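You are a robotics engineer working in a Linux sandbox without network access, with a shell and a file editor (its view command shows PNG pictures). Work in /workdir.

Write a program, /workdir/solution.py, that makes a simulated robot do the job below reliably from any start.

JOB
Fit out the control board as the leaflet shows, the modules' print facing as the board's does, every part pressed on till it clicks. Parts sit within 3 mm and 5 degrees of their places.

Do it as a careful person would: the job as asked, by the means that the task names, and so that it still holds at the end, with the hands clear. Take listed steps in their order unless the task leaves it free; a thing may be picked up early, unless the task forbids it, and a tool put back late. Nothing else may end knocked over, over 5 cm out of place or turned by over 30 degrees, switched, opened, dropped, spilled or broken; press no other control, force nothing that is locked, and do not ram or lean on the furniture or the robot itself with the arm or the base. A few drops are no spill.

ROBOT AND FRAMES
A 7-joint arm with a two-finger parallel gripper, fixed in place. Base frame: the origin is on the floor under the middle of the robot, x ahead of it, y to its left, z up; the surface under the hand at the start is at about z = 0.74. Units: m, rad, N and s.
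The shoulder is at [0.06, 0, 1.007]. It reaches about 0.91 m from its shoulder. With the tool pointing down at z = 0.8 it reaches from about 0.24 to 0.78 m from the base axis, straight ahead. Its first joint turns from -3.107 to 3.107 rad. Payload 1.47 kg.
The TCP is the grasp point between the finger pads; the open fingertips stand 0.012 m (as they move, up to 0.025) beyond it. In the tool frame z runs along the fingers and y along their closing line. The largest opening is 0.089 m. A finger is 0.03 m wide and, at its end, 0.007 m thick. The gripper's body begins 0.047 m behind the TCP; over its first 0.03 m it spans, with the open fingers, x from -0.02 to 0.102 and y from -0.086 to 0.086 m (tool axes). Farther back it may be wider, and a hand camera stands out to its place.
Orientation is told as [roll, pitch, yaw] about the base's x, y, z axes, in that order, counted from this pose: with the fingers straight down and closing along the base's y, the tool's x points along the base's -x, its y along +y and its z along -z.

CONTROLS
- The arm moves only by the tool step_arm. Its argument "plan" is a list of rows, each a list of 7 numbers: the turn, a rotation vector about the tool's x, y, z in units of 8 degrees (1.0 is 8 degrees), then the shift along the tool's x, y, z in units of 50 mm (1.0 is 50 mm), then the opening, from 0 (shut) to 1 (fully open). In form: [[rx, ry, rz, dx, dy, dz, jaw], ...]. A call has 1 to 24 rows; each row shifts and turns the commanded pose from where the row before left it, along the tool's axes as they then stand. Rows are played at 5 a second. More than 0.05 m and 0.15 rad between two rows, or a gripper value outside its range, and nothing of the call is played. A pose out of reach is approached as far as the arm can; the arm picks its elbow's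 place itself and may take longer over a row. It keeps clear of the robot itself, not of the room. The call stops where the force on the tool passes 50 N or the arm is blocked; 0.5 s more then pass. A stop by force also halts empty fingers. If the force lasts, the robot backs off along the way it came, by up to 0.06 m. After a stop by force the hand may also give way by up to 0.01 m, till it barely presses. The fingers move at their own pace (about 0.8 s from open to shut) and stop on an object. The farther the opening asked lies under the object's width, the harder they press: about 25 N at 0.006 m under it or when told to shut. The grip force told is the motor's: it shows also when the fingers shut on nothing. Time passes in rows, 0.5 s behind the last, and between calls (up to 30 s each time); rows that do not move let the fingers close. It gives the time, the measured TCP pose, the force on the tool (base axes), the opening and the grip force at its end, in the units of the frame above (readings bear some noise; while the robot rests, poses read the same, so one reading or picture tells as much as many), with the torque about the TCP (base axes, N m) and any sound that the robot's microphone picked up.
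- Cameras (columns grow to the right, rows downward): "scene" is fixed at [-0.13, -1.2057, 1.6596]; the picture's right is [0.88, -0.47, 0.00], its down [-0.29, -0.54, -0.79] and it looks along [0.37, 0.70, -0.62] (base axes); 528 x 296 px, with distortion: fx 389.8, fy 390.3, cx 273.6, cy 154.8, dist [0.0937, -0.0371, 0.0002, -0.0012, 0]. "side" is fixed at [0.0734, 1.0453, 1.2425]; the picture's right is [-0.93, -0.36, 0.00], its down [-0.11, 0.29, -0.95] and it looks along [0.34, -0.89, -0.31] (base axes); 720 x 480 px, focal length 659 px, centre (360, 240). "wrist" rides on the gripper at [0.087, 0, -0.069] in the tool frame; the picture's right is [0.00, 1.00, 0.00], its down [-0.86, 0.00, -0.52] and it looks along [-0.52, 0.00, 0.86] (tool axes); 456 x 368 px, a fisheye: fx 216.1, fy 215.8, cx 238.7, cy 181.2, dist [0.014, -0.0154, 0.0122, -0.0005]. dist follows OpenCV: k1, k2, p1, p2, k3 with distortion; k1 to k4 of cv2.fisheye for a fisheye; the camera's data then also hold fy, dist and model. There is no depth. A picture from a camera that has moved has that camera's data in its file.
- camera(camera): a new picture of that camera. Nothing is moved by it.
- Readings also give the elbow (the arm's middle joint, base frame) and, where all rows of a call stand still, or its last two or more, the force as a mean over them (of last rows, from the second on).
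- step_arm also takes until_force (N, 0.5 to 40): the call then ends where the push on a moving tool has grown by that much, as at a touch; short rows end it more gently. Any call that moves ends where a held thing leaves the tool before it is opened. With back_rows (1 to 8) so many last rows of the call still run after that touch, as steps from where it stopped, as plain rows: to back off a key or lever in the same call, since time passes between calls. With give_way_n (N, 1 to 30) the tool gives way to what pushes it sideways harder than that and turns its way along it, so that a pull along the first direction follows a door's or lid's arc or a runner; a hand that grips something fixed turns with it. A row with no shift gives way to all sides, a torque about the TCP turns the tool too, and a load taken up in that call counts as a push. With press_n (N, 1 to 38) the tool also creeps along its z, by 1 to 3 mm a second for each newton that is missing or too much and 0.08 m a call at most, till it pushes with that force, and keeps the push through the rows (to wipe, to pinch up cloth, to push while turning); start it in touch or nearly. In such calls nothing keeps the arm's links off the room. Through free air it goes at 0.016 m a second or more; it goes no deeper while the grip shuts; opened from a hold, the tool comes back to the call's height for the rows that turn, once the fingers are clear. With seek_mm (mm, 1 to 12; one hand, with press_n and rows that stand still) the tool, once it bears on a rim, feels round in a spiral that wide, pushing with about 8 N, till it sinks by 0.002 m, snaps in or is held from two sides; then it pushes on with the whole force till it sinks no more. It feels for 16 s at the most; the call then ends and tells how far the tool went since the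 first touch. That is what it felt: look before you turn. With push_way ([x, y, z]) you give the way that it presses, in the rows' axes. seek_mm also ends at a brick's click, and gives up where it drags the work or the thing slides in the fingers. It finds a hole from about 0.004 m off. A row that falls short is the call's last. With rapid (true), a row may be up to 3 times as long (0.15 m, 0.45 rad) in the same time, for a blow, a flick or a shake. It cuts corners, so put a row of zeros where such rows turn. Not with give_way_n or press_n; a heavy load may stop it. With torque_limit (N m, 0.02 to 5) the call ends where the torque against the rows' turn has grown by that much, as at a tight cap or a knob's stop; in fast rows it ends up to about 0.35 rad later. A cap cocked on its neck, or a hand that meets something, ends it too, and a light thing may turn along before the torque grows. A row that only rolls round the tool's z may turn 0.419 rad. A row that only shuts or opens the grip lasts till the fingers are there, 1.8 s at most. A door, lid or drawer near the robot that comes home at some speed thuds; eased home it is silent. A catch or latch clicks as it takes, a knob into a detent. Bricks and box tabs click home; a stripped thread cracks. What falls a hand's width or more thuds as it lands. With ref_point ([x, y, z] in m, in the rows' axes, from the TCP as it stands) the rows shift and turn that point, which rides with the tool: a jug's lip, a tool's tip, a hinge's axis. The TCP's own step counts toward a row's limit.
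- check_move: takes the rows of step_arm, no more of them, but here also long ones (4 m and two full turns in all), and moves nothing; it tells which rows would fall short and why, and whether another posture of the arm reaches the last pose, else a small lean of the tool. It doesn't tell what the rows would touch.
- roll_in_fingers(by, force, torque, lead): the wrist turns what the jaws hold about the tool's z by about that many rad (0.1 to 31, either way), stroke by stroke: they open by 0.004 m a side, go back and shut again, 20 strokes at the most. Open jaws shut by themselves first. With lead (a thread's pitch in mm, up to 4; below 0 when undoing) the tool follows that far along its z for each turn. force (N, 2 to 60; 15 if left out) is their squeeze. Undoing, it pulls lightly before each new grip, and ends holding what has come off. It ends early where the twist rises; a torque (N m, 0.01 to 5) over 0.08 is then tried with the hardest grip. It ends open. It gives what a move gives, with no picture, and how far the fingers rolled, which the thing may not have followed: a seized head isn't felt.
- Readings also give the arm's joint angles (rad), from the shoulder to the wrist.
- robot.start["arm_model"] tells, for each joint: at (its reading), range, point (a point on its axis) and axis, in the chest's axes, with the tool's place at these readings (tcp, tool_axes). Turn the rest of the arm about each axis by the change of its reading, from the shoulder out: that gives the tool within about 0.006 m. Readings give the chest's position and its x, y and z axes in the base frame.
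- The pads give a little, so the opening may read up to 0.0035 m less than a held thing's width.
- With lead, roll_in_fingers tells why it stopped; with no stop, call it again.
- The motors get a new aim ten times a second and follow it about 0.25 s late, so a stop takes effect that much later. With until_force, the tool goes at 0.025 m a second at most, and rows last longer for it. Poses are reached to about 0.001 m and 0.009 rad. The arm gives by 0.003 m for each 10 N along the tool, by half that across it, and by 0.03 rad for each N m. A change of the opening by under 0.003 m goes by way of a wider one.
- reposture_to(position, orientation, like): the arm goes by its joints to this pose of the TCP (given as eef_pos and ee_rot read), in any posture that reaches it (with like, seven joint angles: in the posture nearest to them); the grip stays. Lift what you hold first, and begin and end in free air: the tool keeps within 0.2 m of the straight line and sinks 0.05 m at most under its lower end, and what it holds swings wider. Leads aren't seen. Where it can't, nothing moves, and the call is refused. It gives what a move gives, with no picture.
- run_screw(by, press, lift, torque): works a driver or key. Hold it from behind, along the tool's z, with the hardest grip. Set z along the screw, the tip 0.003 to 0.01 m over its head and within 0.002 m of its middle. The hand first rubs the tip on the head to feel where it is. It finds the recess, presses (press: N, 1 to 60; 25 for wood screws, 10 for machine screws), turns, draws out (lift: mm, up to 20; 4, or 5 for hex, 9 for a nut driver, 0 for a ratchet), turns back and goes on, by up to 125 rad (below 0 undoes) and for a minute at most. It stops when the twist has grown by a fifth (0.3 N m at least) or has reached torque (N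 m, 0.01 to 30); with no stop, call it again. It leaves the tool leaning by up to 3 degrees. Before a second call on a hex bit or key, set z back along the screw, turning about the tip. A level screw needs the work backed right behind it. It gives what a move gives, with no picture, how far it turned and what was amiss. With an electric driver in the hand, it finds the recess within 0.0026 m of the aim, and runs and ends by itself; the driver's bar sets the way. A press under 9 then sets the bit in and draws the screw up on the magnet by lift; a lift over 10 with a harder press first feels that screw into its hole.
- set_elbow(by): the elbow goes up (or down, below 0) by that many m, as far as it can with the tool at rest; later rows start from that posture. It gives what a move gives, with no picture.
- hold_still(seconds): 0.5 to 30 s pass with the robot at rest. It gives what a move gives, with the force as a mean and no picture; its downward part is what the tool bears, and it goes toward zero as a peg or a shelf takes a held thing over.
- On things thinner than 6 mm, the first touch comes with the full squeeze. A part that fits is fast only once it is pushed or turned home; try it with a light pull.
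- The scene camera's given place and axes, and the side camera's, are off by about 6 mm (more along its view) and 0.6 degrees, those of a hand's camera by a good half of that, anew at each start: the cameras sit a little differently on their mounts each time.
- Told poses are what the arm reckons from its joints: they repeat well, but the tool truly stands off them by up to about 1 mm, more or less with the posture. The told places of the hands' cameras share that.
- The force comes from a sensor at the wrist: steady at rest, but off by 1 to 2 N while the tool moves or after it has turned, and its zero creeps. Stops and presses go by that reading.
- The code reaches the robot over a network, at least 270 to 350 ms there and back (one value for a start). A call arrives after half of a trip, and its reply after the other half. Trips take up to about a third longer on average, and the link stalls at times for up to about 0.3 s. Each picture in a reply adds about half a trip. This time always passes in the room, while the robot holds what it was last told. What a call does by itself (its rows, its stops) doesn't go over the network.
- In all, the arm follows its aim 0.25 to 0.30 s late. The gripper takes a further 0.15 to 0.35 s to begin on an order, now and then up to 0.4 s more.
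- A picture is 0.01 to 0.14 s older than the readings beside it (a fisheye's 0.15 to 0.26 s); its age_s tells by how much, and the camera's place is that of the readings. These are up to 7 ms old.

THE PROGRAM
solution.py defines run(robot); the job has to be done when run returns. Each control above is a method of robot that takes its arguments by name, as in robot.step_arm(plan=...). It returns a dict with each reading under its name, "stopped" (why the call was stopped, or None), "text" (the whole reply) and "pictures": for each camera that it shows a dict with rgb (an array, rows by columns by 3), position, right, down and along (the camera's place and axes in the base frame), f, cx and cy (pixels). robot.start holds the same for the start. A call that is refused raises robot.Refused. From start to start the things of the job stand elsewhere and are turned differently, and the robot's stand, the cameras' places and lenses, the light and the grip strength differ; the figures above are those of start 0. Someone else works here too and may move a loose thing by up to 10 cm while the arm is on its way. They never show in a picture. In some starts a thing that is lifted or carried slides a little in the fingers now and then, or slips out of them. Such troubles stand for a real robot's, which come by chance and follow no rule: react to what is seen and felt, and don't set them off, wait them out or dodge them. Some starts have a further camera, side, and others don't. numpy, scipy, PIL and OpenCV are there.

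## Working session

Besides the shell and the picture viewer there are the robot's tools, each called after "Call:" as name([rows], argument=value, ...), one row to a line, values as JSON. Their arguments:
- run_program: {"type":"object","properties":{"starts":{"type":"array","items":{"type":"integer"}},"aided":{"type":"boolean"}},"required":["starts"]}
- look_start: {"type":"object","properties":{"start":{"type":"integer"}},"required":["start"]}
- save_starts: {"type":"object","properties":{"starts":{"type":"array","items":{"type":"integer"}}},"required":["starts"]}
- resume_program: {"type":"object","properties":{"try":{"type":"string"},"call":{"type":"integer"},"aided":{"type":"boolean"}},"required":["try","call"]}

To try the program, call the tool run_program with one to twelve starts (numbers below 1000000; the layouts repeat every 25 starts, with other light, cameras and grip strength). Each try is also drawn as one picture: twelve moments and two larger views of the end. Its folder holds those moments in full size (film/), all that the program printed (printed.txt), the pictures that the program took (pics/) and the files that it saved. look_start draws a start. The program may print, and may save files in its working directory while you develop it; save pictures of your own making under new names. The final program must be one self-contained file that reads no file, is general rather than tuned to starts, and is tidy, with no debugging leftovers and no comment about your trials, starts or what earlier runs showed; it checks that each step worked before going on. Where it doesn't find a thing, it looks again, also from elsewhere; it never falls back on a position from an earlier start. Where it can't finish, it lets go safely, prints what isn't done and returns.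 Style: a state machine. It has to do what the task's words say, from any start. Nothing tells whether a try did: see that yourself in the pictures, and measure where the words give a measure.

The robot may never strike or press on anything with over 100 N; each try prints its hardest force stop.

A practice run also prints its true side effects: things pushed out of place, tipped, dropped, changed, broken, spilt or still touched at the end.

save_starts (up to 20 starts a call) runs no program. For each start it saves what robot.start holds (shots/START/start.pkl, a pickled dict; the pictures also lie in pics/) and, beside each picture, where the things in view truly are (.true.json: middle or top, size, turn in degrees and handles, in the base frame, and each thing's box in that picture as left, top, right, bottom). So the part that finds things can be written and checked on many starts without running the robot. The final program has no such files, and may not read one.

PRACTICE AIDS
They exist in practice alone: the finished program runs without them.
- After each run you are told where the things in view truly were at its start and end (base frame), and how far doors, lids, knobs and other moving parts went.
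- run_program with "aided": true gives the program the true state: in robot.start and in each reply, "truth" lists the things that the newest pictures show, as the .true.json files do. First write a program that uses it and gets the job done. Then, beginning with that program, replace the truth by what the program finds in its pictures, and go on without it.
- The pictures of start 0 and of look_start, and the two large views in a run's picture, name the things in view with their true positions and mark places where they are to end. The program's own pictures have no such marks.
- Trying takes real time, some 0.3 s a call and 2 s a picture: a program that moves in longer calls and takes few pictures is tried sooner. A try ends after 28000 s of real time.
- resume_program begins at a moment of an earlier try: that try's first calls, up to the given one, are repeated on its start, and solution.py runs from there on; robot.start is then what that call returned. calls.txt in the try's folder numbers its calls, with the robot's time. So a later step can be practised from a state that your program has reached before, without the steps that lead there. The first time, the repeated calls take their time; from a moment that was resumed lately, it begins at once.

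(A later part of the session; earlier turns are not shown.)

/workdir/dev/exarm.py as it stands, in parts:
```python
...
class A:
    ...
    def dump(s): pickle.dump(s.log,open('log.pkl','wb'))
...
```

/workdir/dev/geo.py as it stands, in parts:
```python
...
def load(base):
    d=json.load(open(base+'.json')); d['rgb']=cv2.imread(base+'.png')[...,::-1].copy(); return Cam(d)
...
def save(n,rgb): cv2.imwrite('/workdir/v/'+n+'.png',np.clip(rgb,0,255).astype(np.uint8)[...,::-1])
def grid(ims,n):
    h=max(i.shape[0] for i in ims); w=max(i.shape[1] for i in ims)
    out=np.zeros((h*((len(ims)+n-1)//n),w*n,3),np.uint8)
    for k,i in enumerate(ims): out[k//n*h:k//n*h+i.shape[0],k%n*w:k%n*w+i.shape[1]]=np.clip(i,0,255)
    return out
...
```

View /workdir/v/a.png

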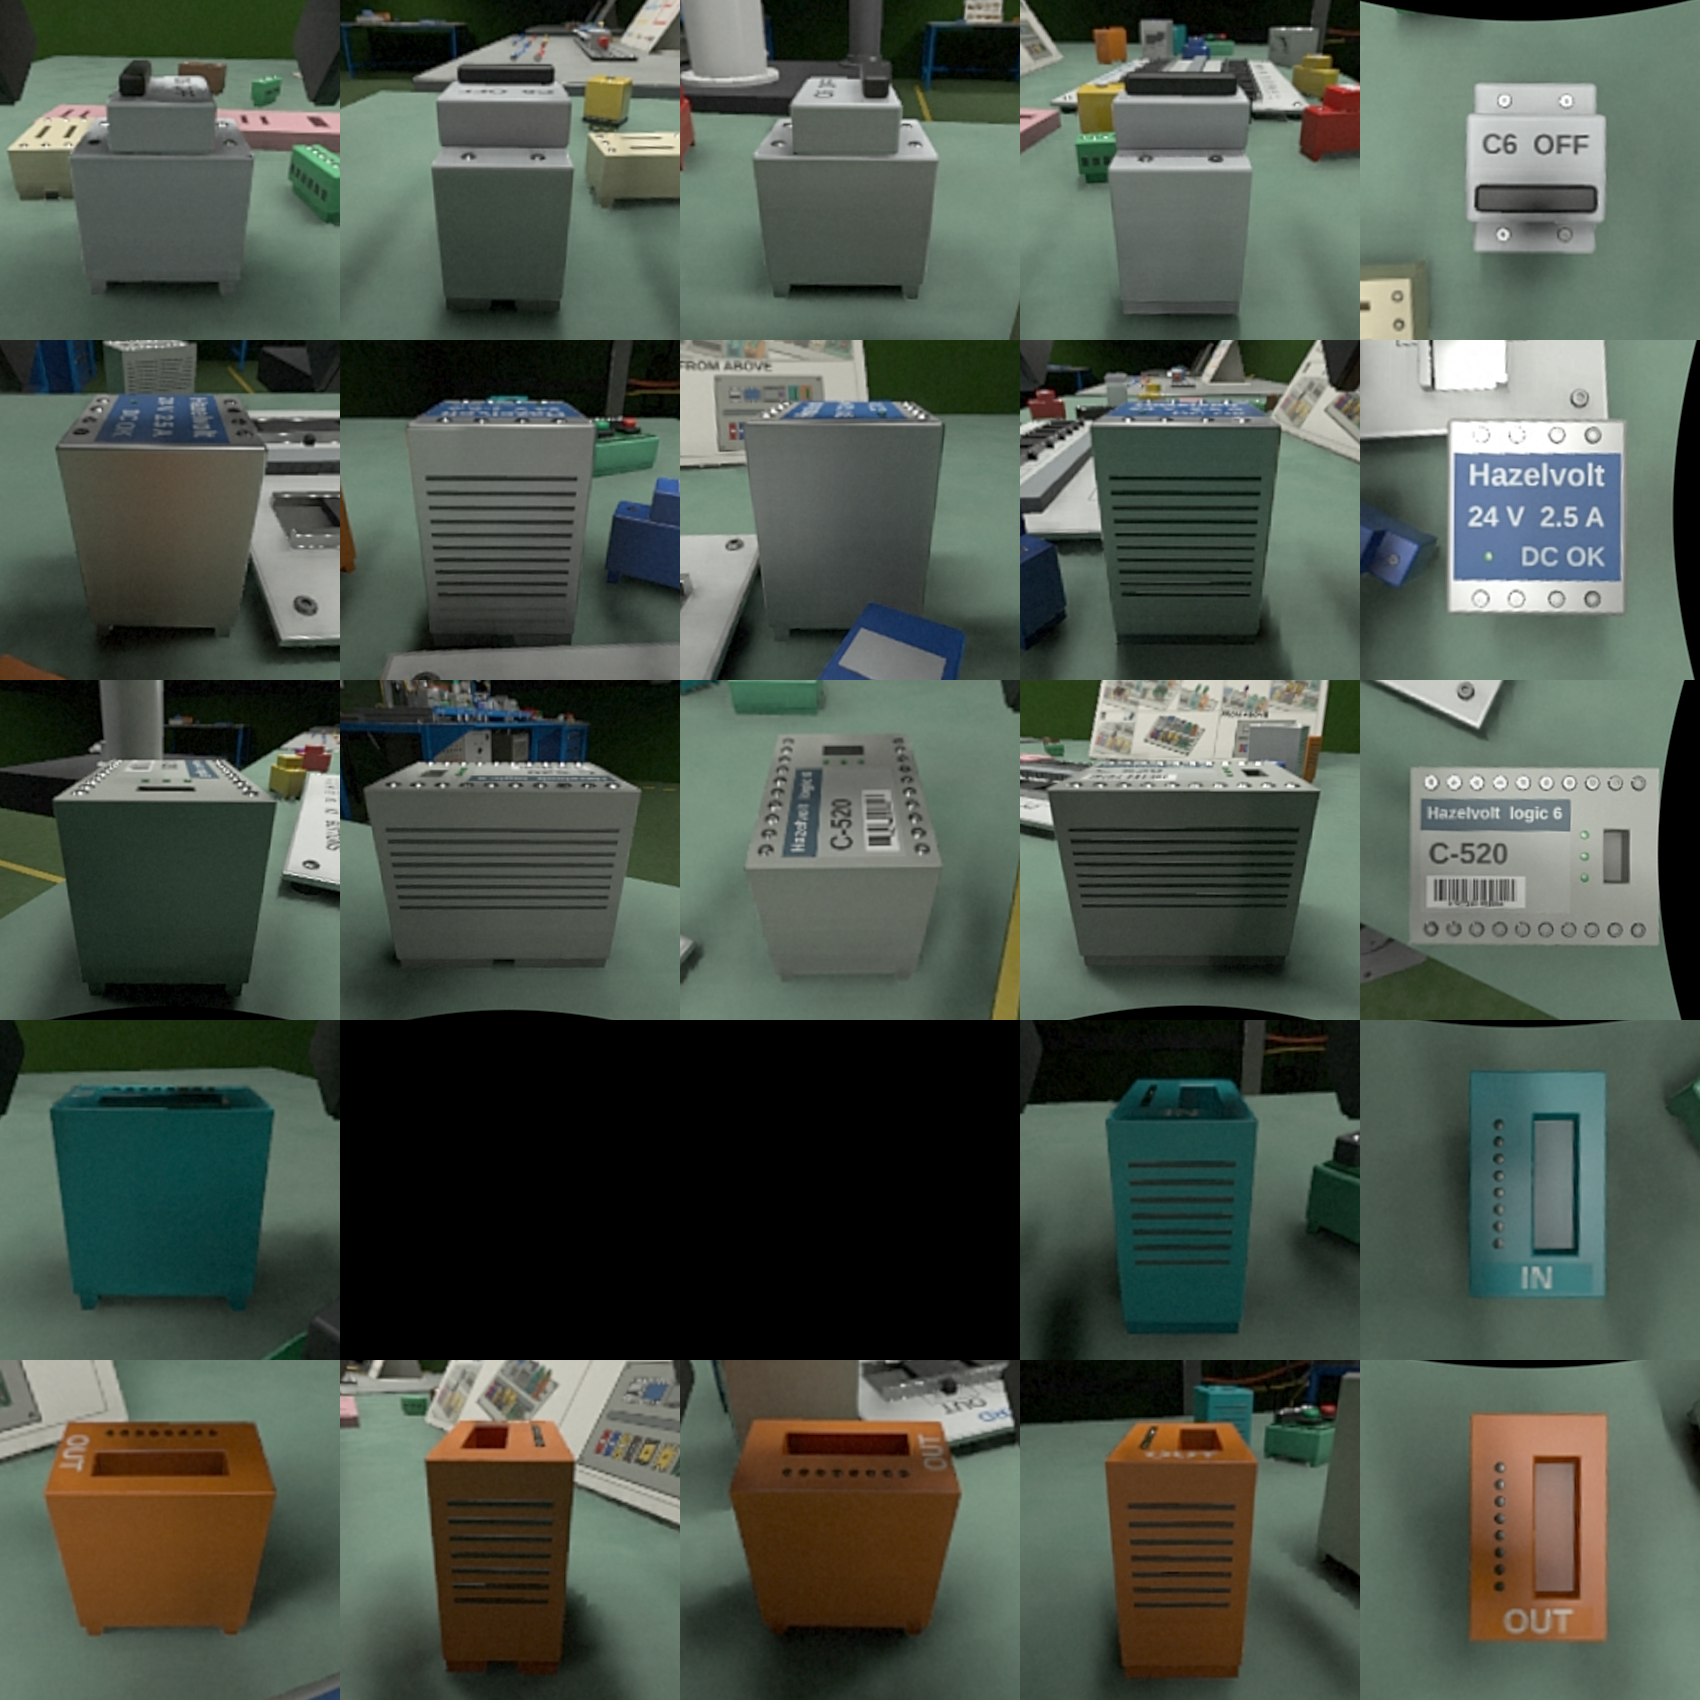

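View /workdir/v/b.png

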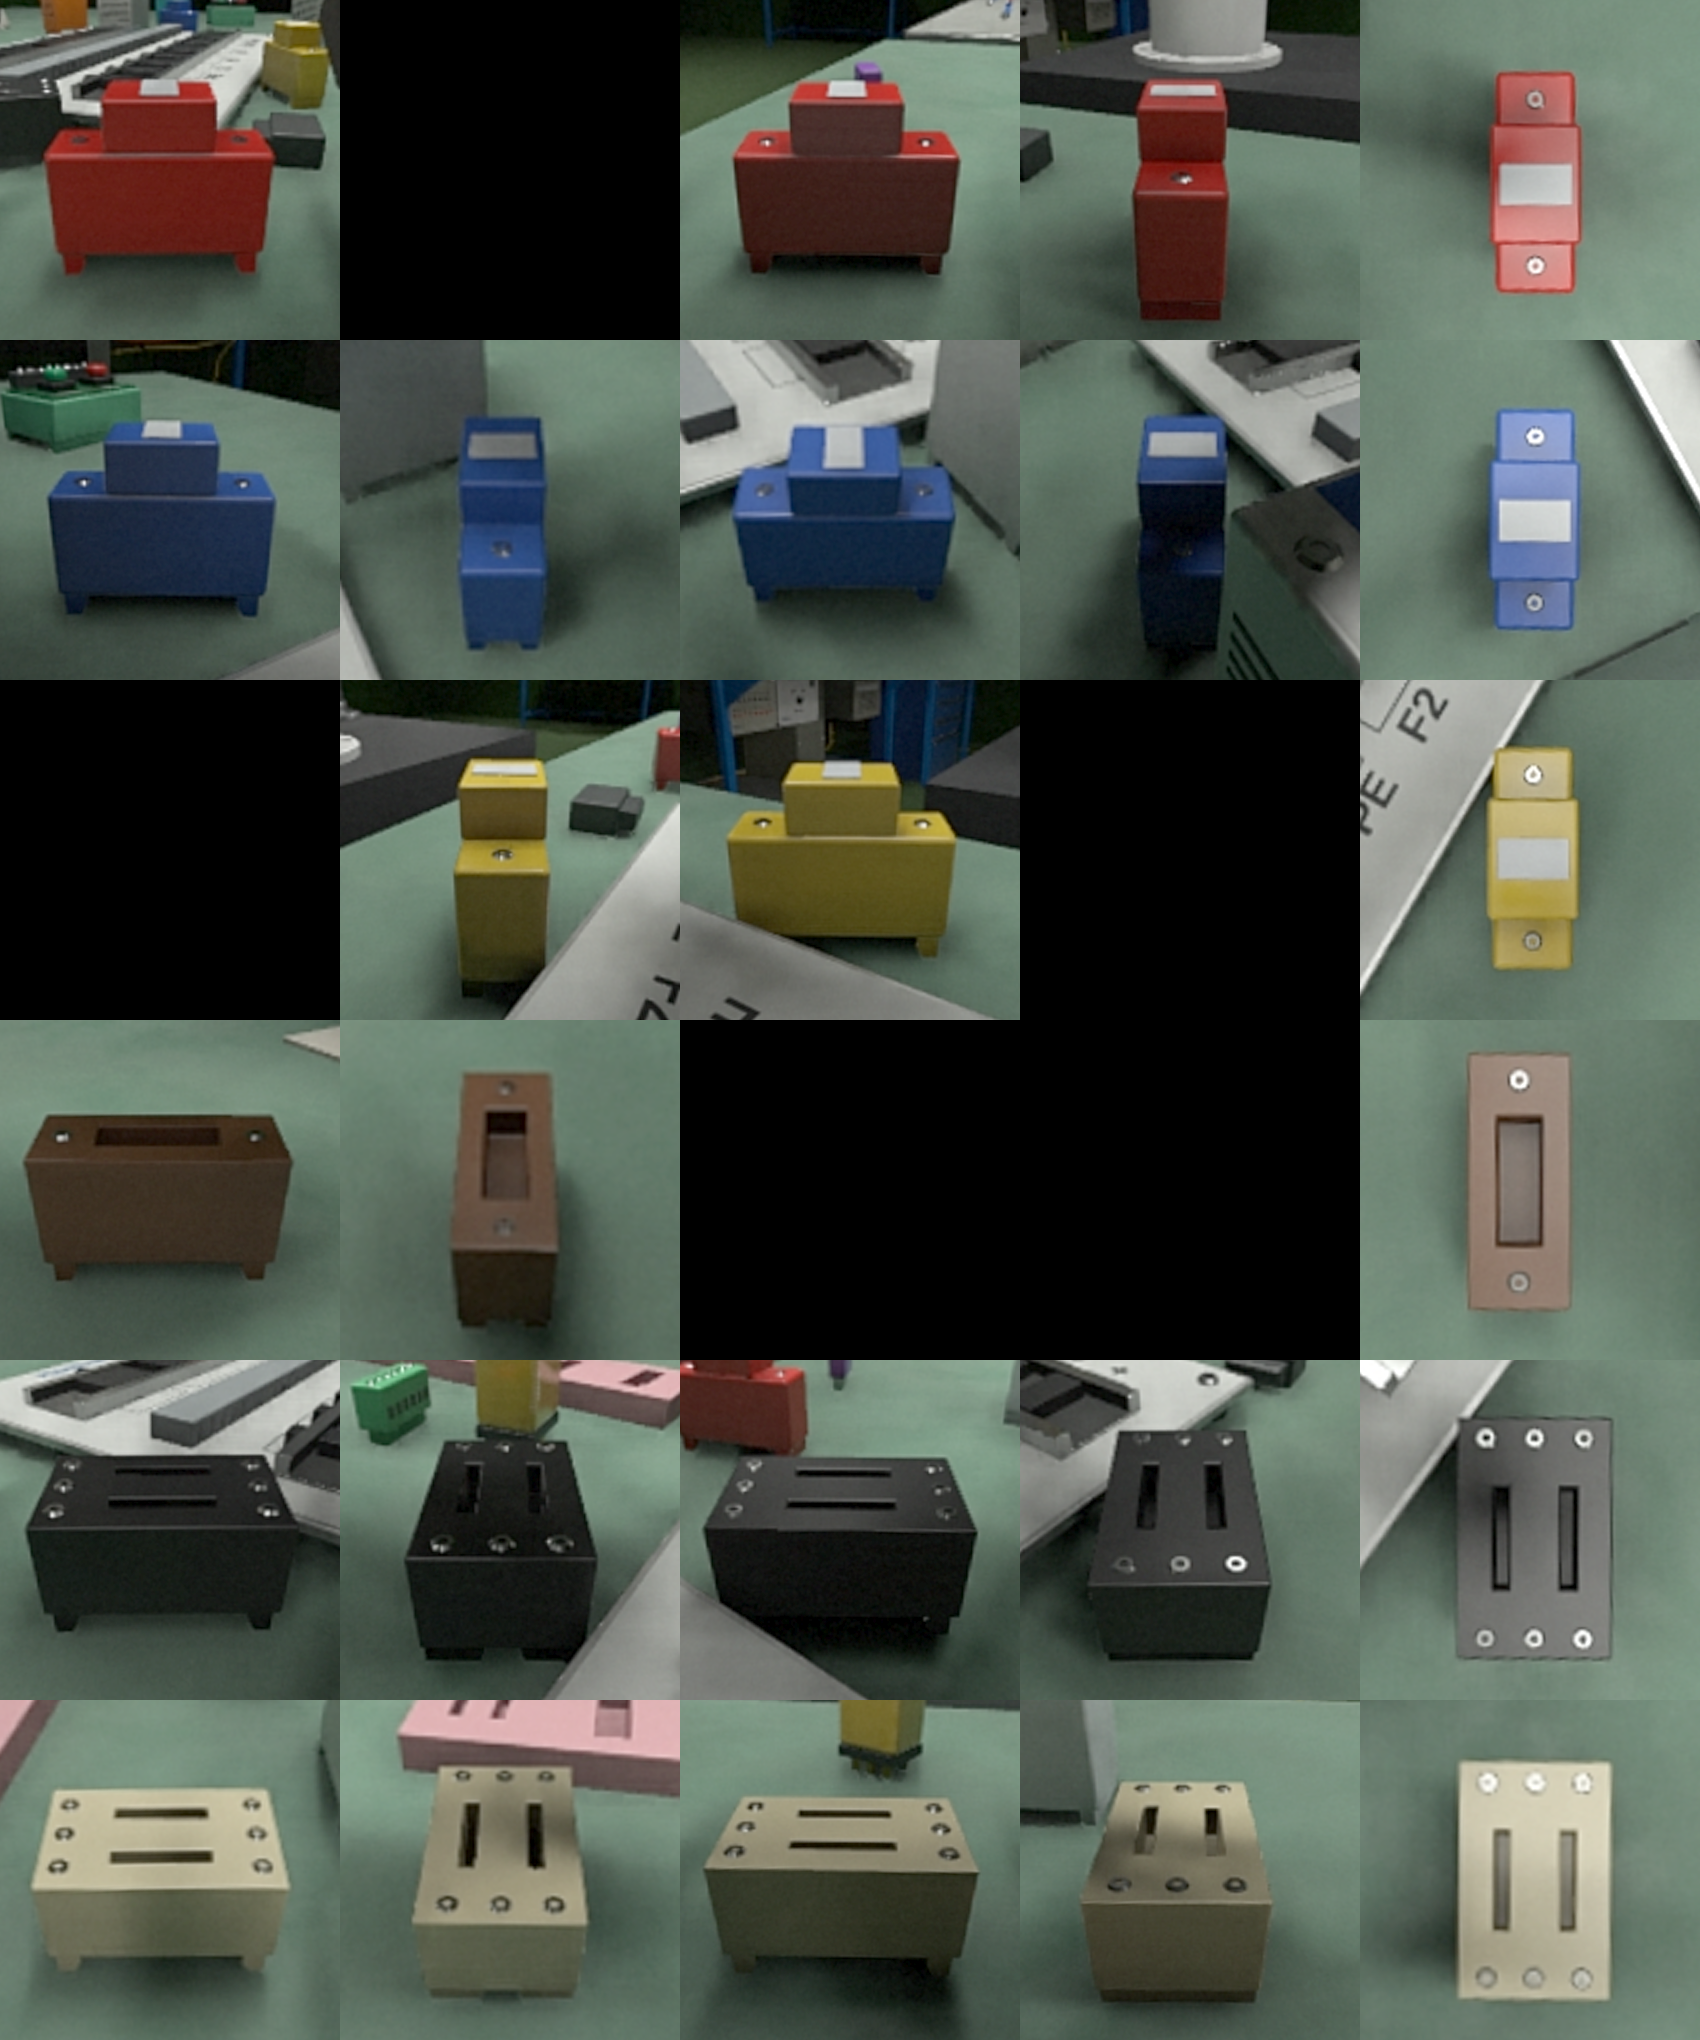

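View /workdir/v/c.png

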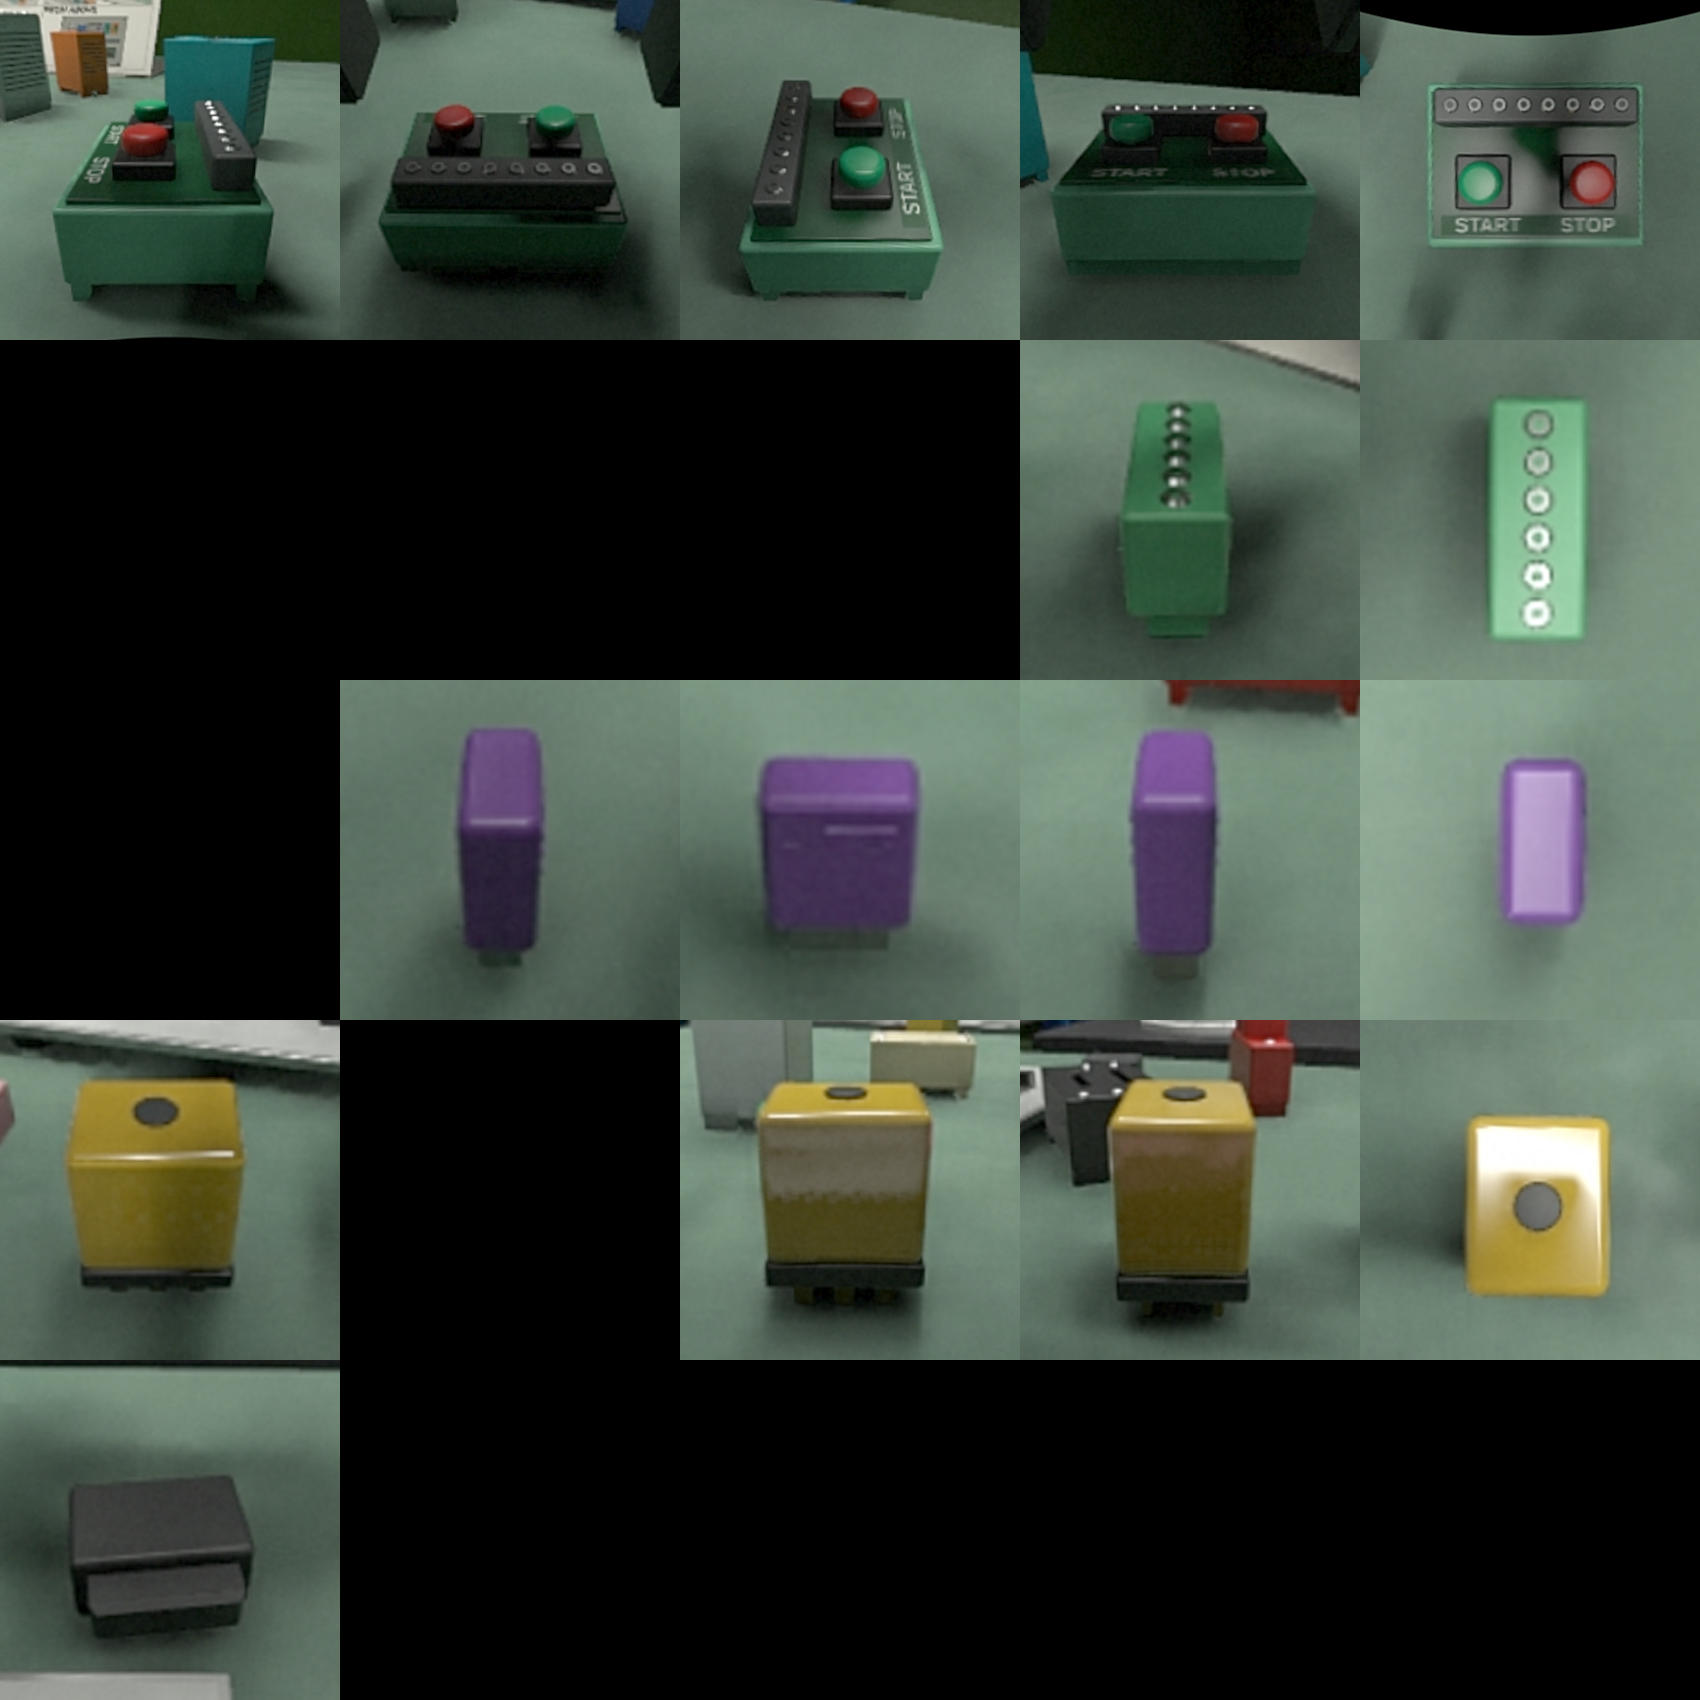

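```bash
cd /workdir/dev && python3 - <<'E'
exec(open('/workdir/src/a_geom.py').read())
from geo import *
import glob
x,z,D,im=pickle.load(open('ba17.pkl','rb'))
pickle.dump((x,z,D,None),open('ba17s.pkl','wb'))
L=pickle.load(open('../runs/005_start17/log.pkl','rb'))
B=[e for e in L if str(e['tag'][0]).startswith('board')]
save('a',cv2.resize(grid([e['pic']['rgb'] for e in B[6:]],3),None,fx=1.4,fy=1.4,interpolation=cv2.INTER_CUBIC))
save('b',im)
for f in sorted(glob.glob('../runs/00[78]*/log.pkl')):
    L=pickle.load(open(f,'rb')); p=L[0]['pic']; m=np.max([e['pic']['rgb'].mean(2) for e in L],0); m=cv2.medianBlur(m.astype(np.float32),5)
    v,u=np.indices(m.shape); r=np.hypot((u-p['cx'])/p['f'],(v-p['cy'])/p['fy'])
    prof=[np.median(m[(r>a)&(r<a+.02)&(v<150)]) for a in np.arange(1.0,1.26,.02)]
    print(f[8:20],m.shape,p['f'],p['cx'],p['cy'],p['dist'],np.round(prof))
E
```

```text
007_start0/l (368, 456) 216.1 238.7 181.2 [ 0.014  -0.0154  0.0122 -0.0005] [135. 136. 141. 139. 139. 142. 129.   3.   2.   2.   2.   2.   2.]
007_start1/l (368, 456) 216.1 238.7 181.2 [ 0.014  -0.0154  0.0122 -0.0005] [156. 158. 158. 158. 153. 152. 148.   1.   1.   1.   1.   1.   1.]
007_start2/l (368, 456) 216.1 238.7 181.2 [ 0.014  -0.0154  0.0122 -0.0005] [121. 125. 130. 131. 132. 135. 132.   1.   1.   1.   1.   1.   1.]
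007_start4/l (368, 456) 216.1 238.7 181.2 [ 0.014  -0.0154  0.0122 -0.0005] [161. 163. 164. 163. 162. 162. 154.   3.   2.   2.   2.   2.   2.]
008_start11/ (368, 456) 216.1 238.7 181.2 [ 0.014  -0.0154  0.0122 -0.0005] [145. 147. 146. 149. 148. 148. 144.   2.   2.   2.   2.   2.   2.]
008_start13/ (368, 456) 216.1 238.7 181.2 [ 0.014  -0.0154  0.0122 -0.0005] [158. 161. 169. 170. 170. 169. 162.   2.   2.   2.   2.   2.   2.]
008_start15/ (368, 456) 216.1 238.7 181.2 [ 0.014  -0.0154  0.0122 -0.0005] [170. 170. 178. 179. 176. 173. 154.   6.   4.   4.   4.   4.   4.]
008_start16/ (368, 456) 216.1 238.7 181.2 [ 0.014  -0.0154  0.0122 -0.0005] [159. 156. 149. 146. 146. 145. 138.   3.   3.   3.   3.   3.   3.]
008_start18/ (368, 456) 216.1 238.7 181.2 [ 0.014  -0.0154  0.0122 -0.0005] [169. 174. 171. 174. 175. 165. 163.   2.   1.   1.   1.   1.   2.]
008_start19/ (368, 456) 216.1 238.7 181.2 [ 0.014  -0.0154  0.0122 -0.0005] [151. 152. 152. 152. 151. 151. 150.   3.   3.   3.   3.   3.   3.]
008_start23/ (368, 456) 216.1 238.7 181.2 [ 0.014  -0.0154  0.0122 -0.0005] [184. 179. 175. 174. 182. 188. 174.   2.   2.   2.   2.   2.   2.]
008_start3/l (368, 456) 216.1 238.7 181.2 [ 0.014  -0.0154  0.0122 -0.0005] [125. 125. 125. 124. 125. 125. 113.   3.   2.   2.   2.   2.   2.]
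008_start5/l (368, 456) 216.1 238.7 181.2 [ 0.014  -0.0154  0.0122 -0.0005] [172. 175. 164. 162. 165. 166. 156.   2.   2.   2.   2.   2.   2.]
008_start6/l (368, 456) 216.1 238.7 181.2 [ 0.014  -0.0154  0.0122 -0.0005] [218. 218. 220. 221. 220. 216. 196.   3.   3.   3.   3.   3.   3.]
008_start8/l (368, 456) 216.1 238.7 181.2 [ 0.014  -0.0154  0.0122 -0.0005] [148. 151. 156. 161. 160. 159. 151.   5.   4.   4.   4.   4.   4.]
008_start9/l (368, 456) 216.1 238.7 181.2 [ 0.014  -0.0154  0.0122 -0.0005] [141. 143. 142. 141. 155. 156. 142.   2.   1.   1.   1.   1.   1.]
```

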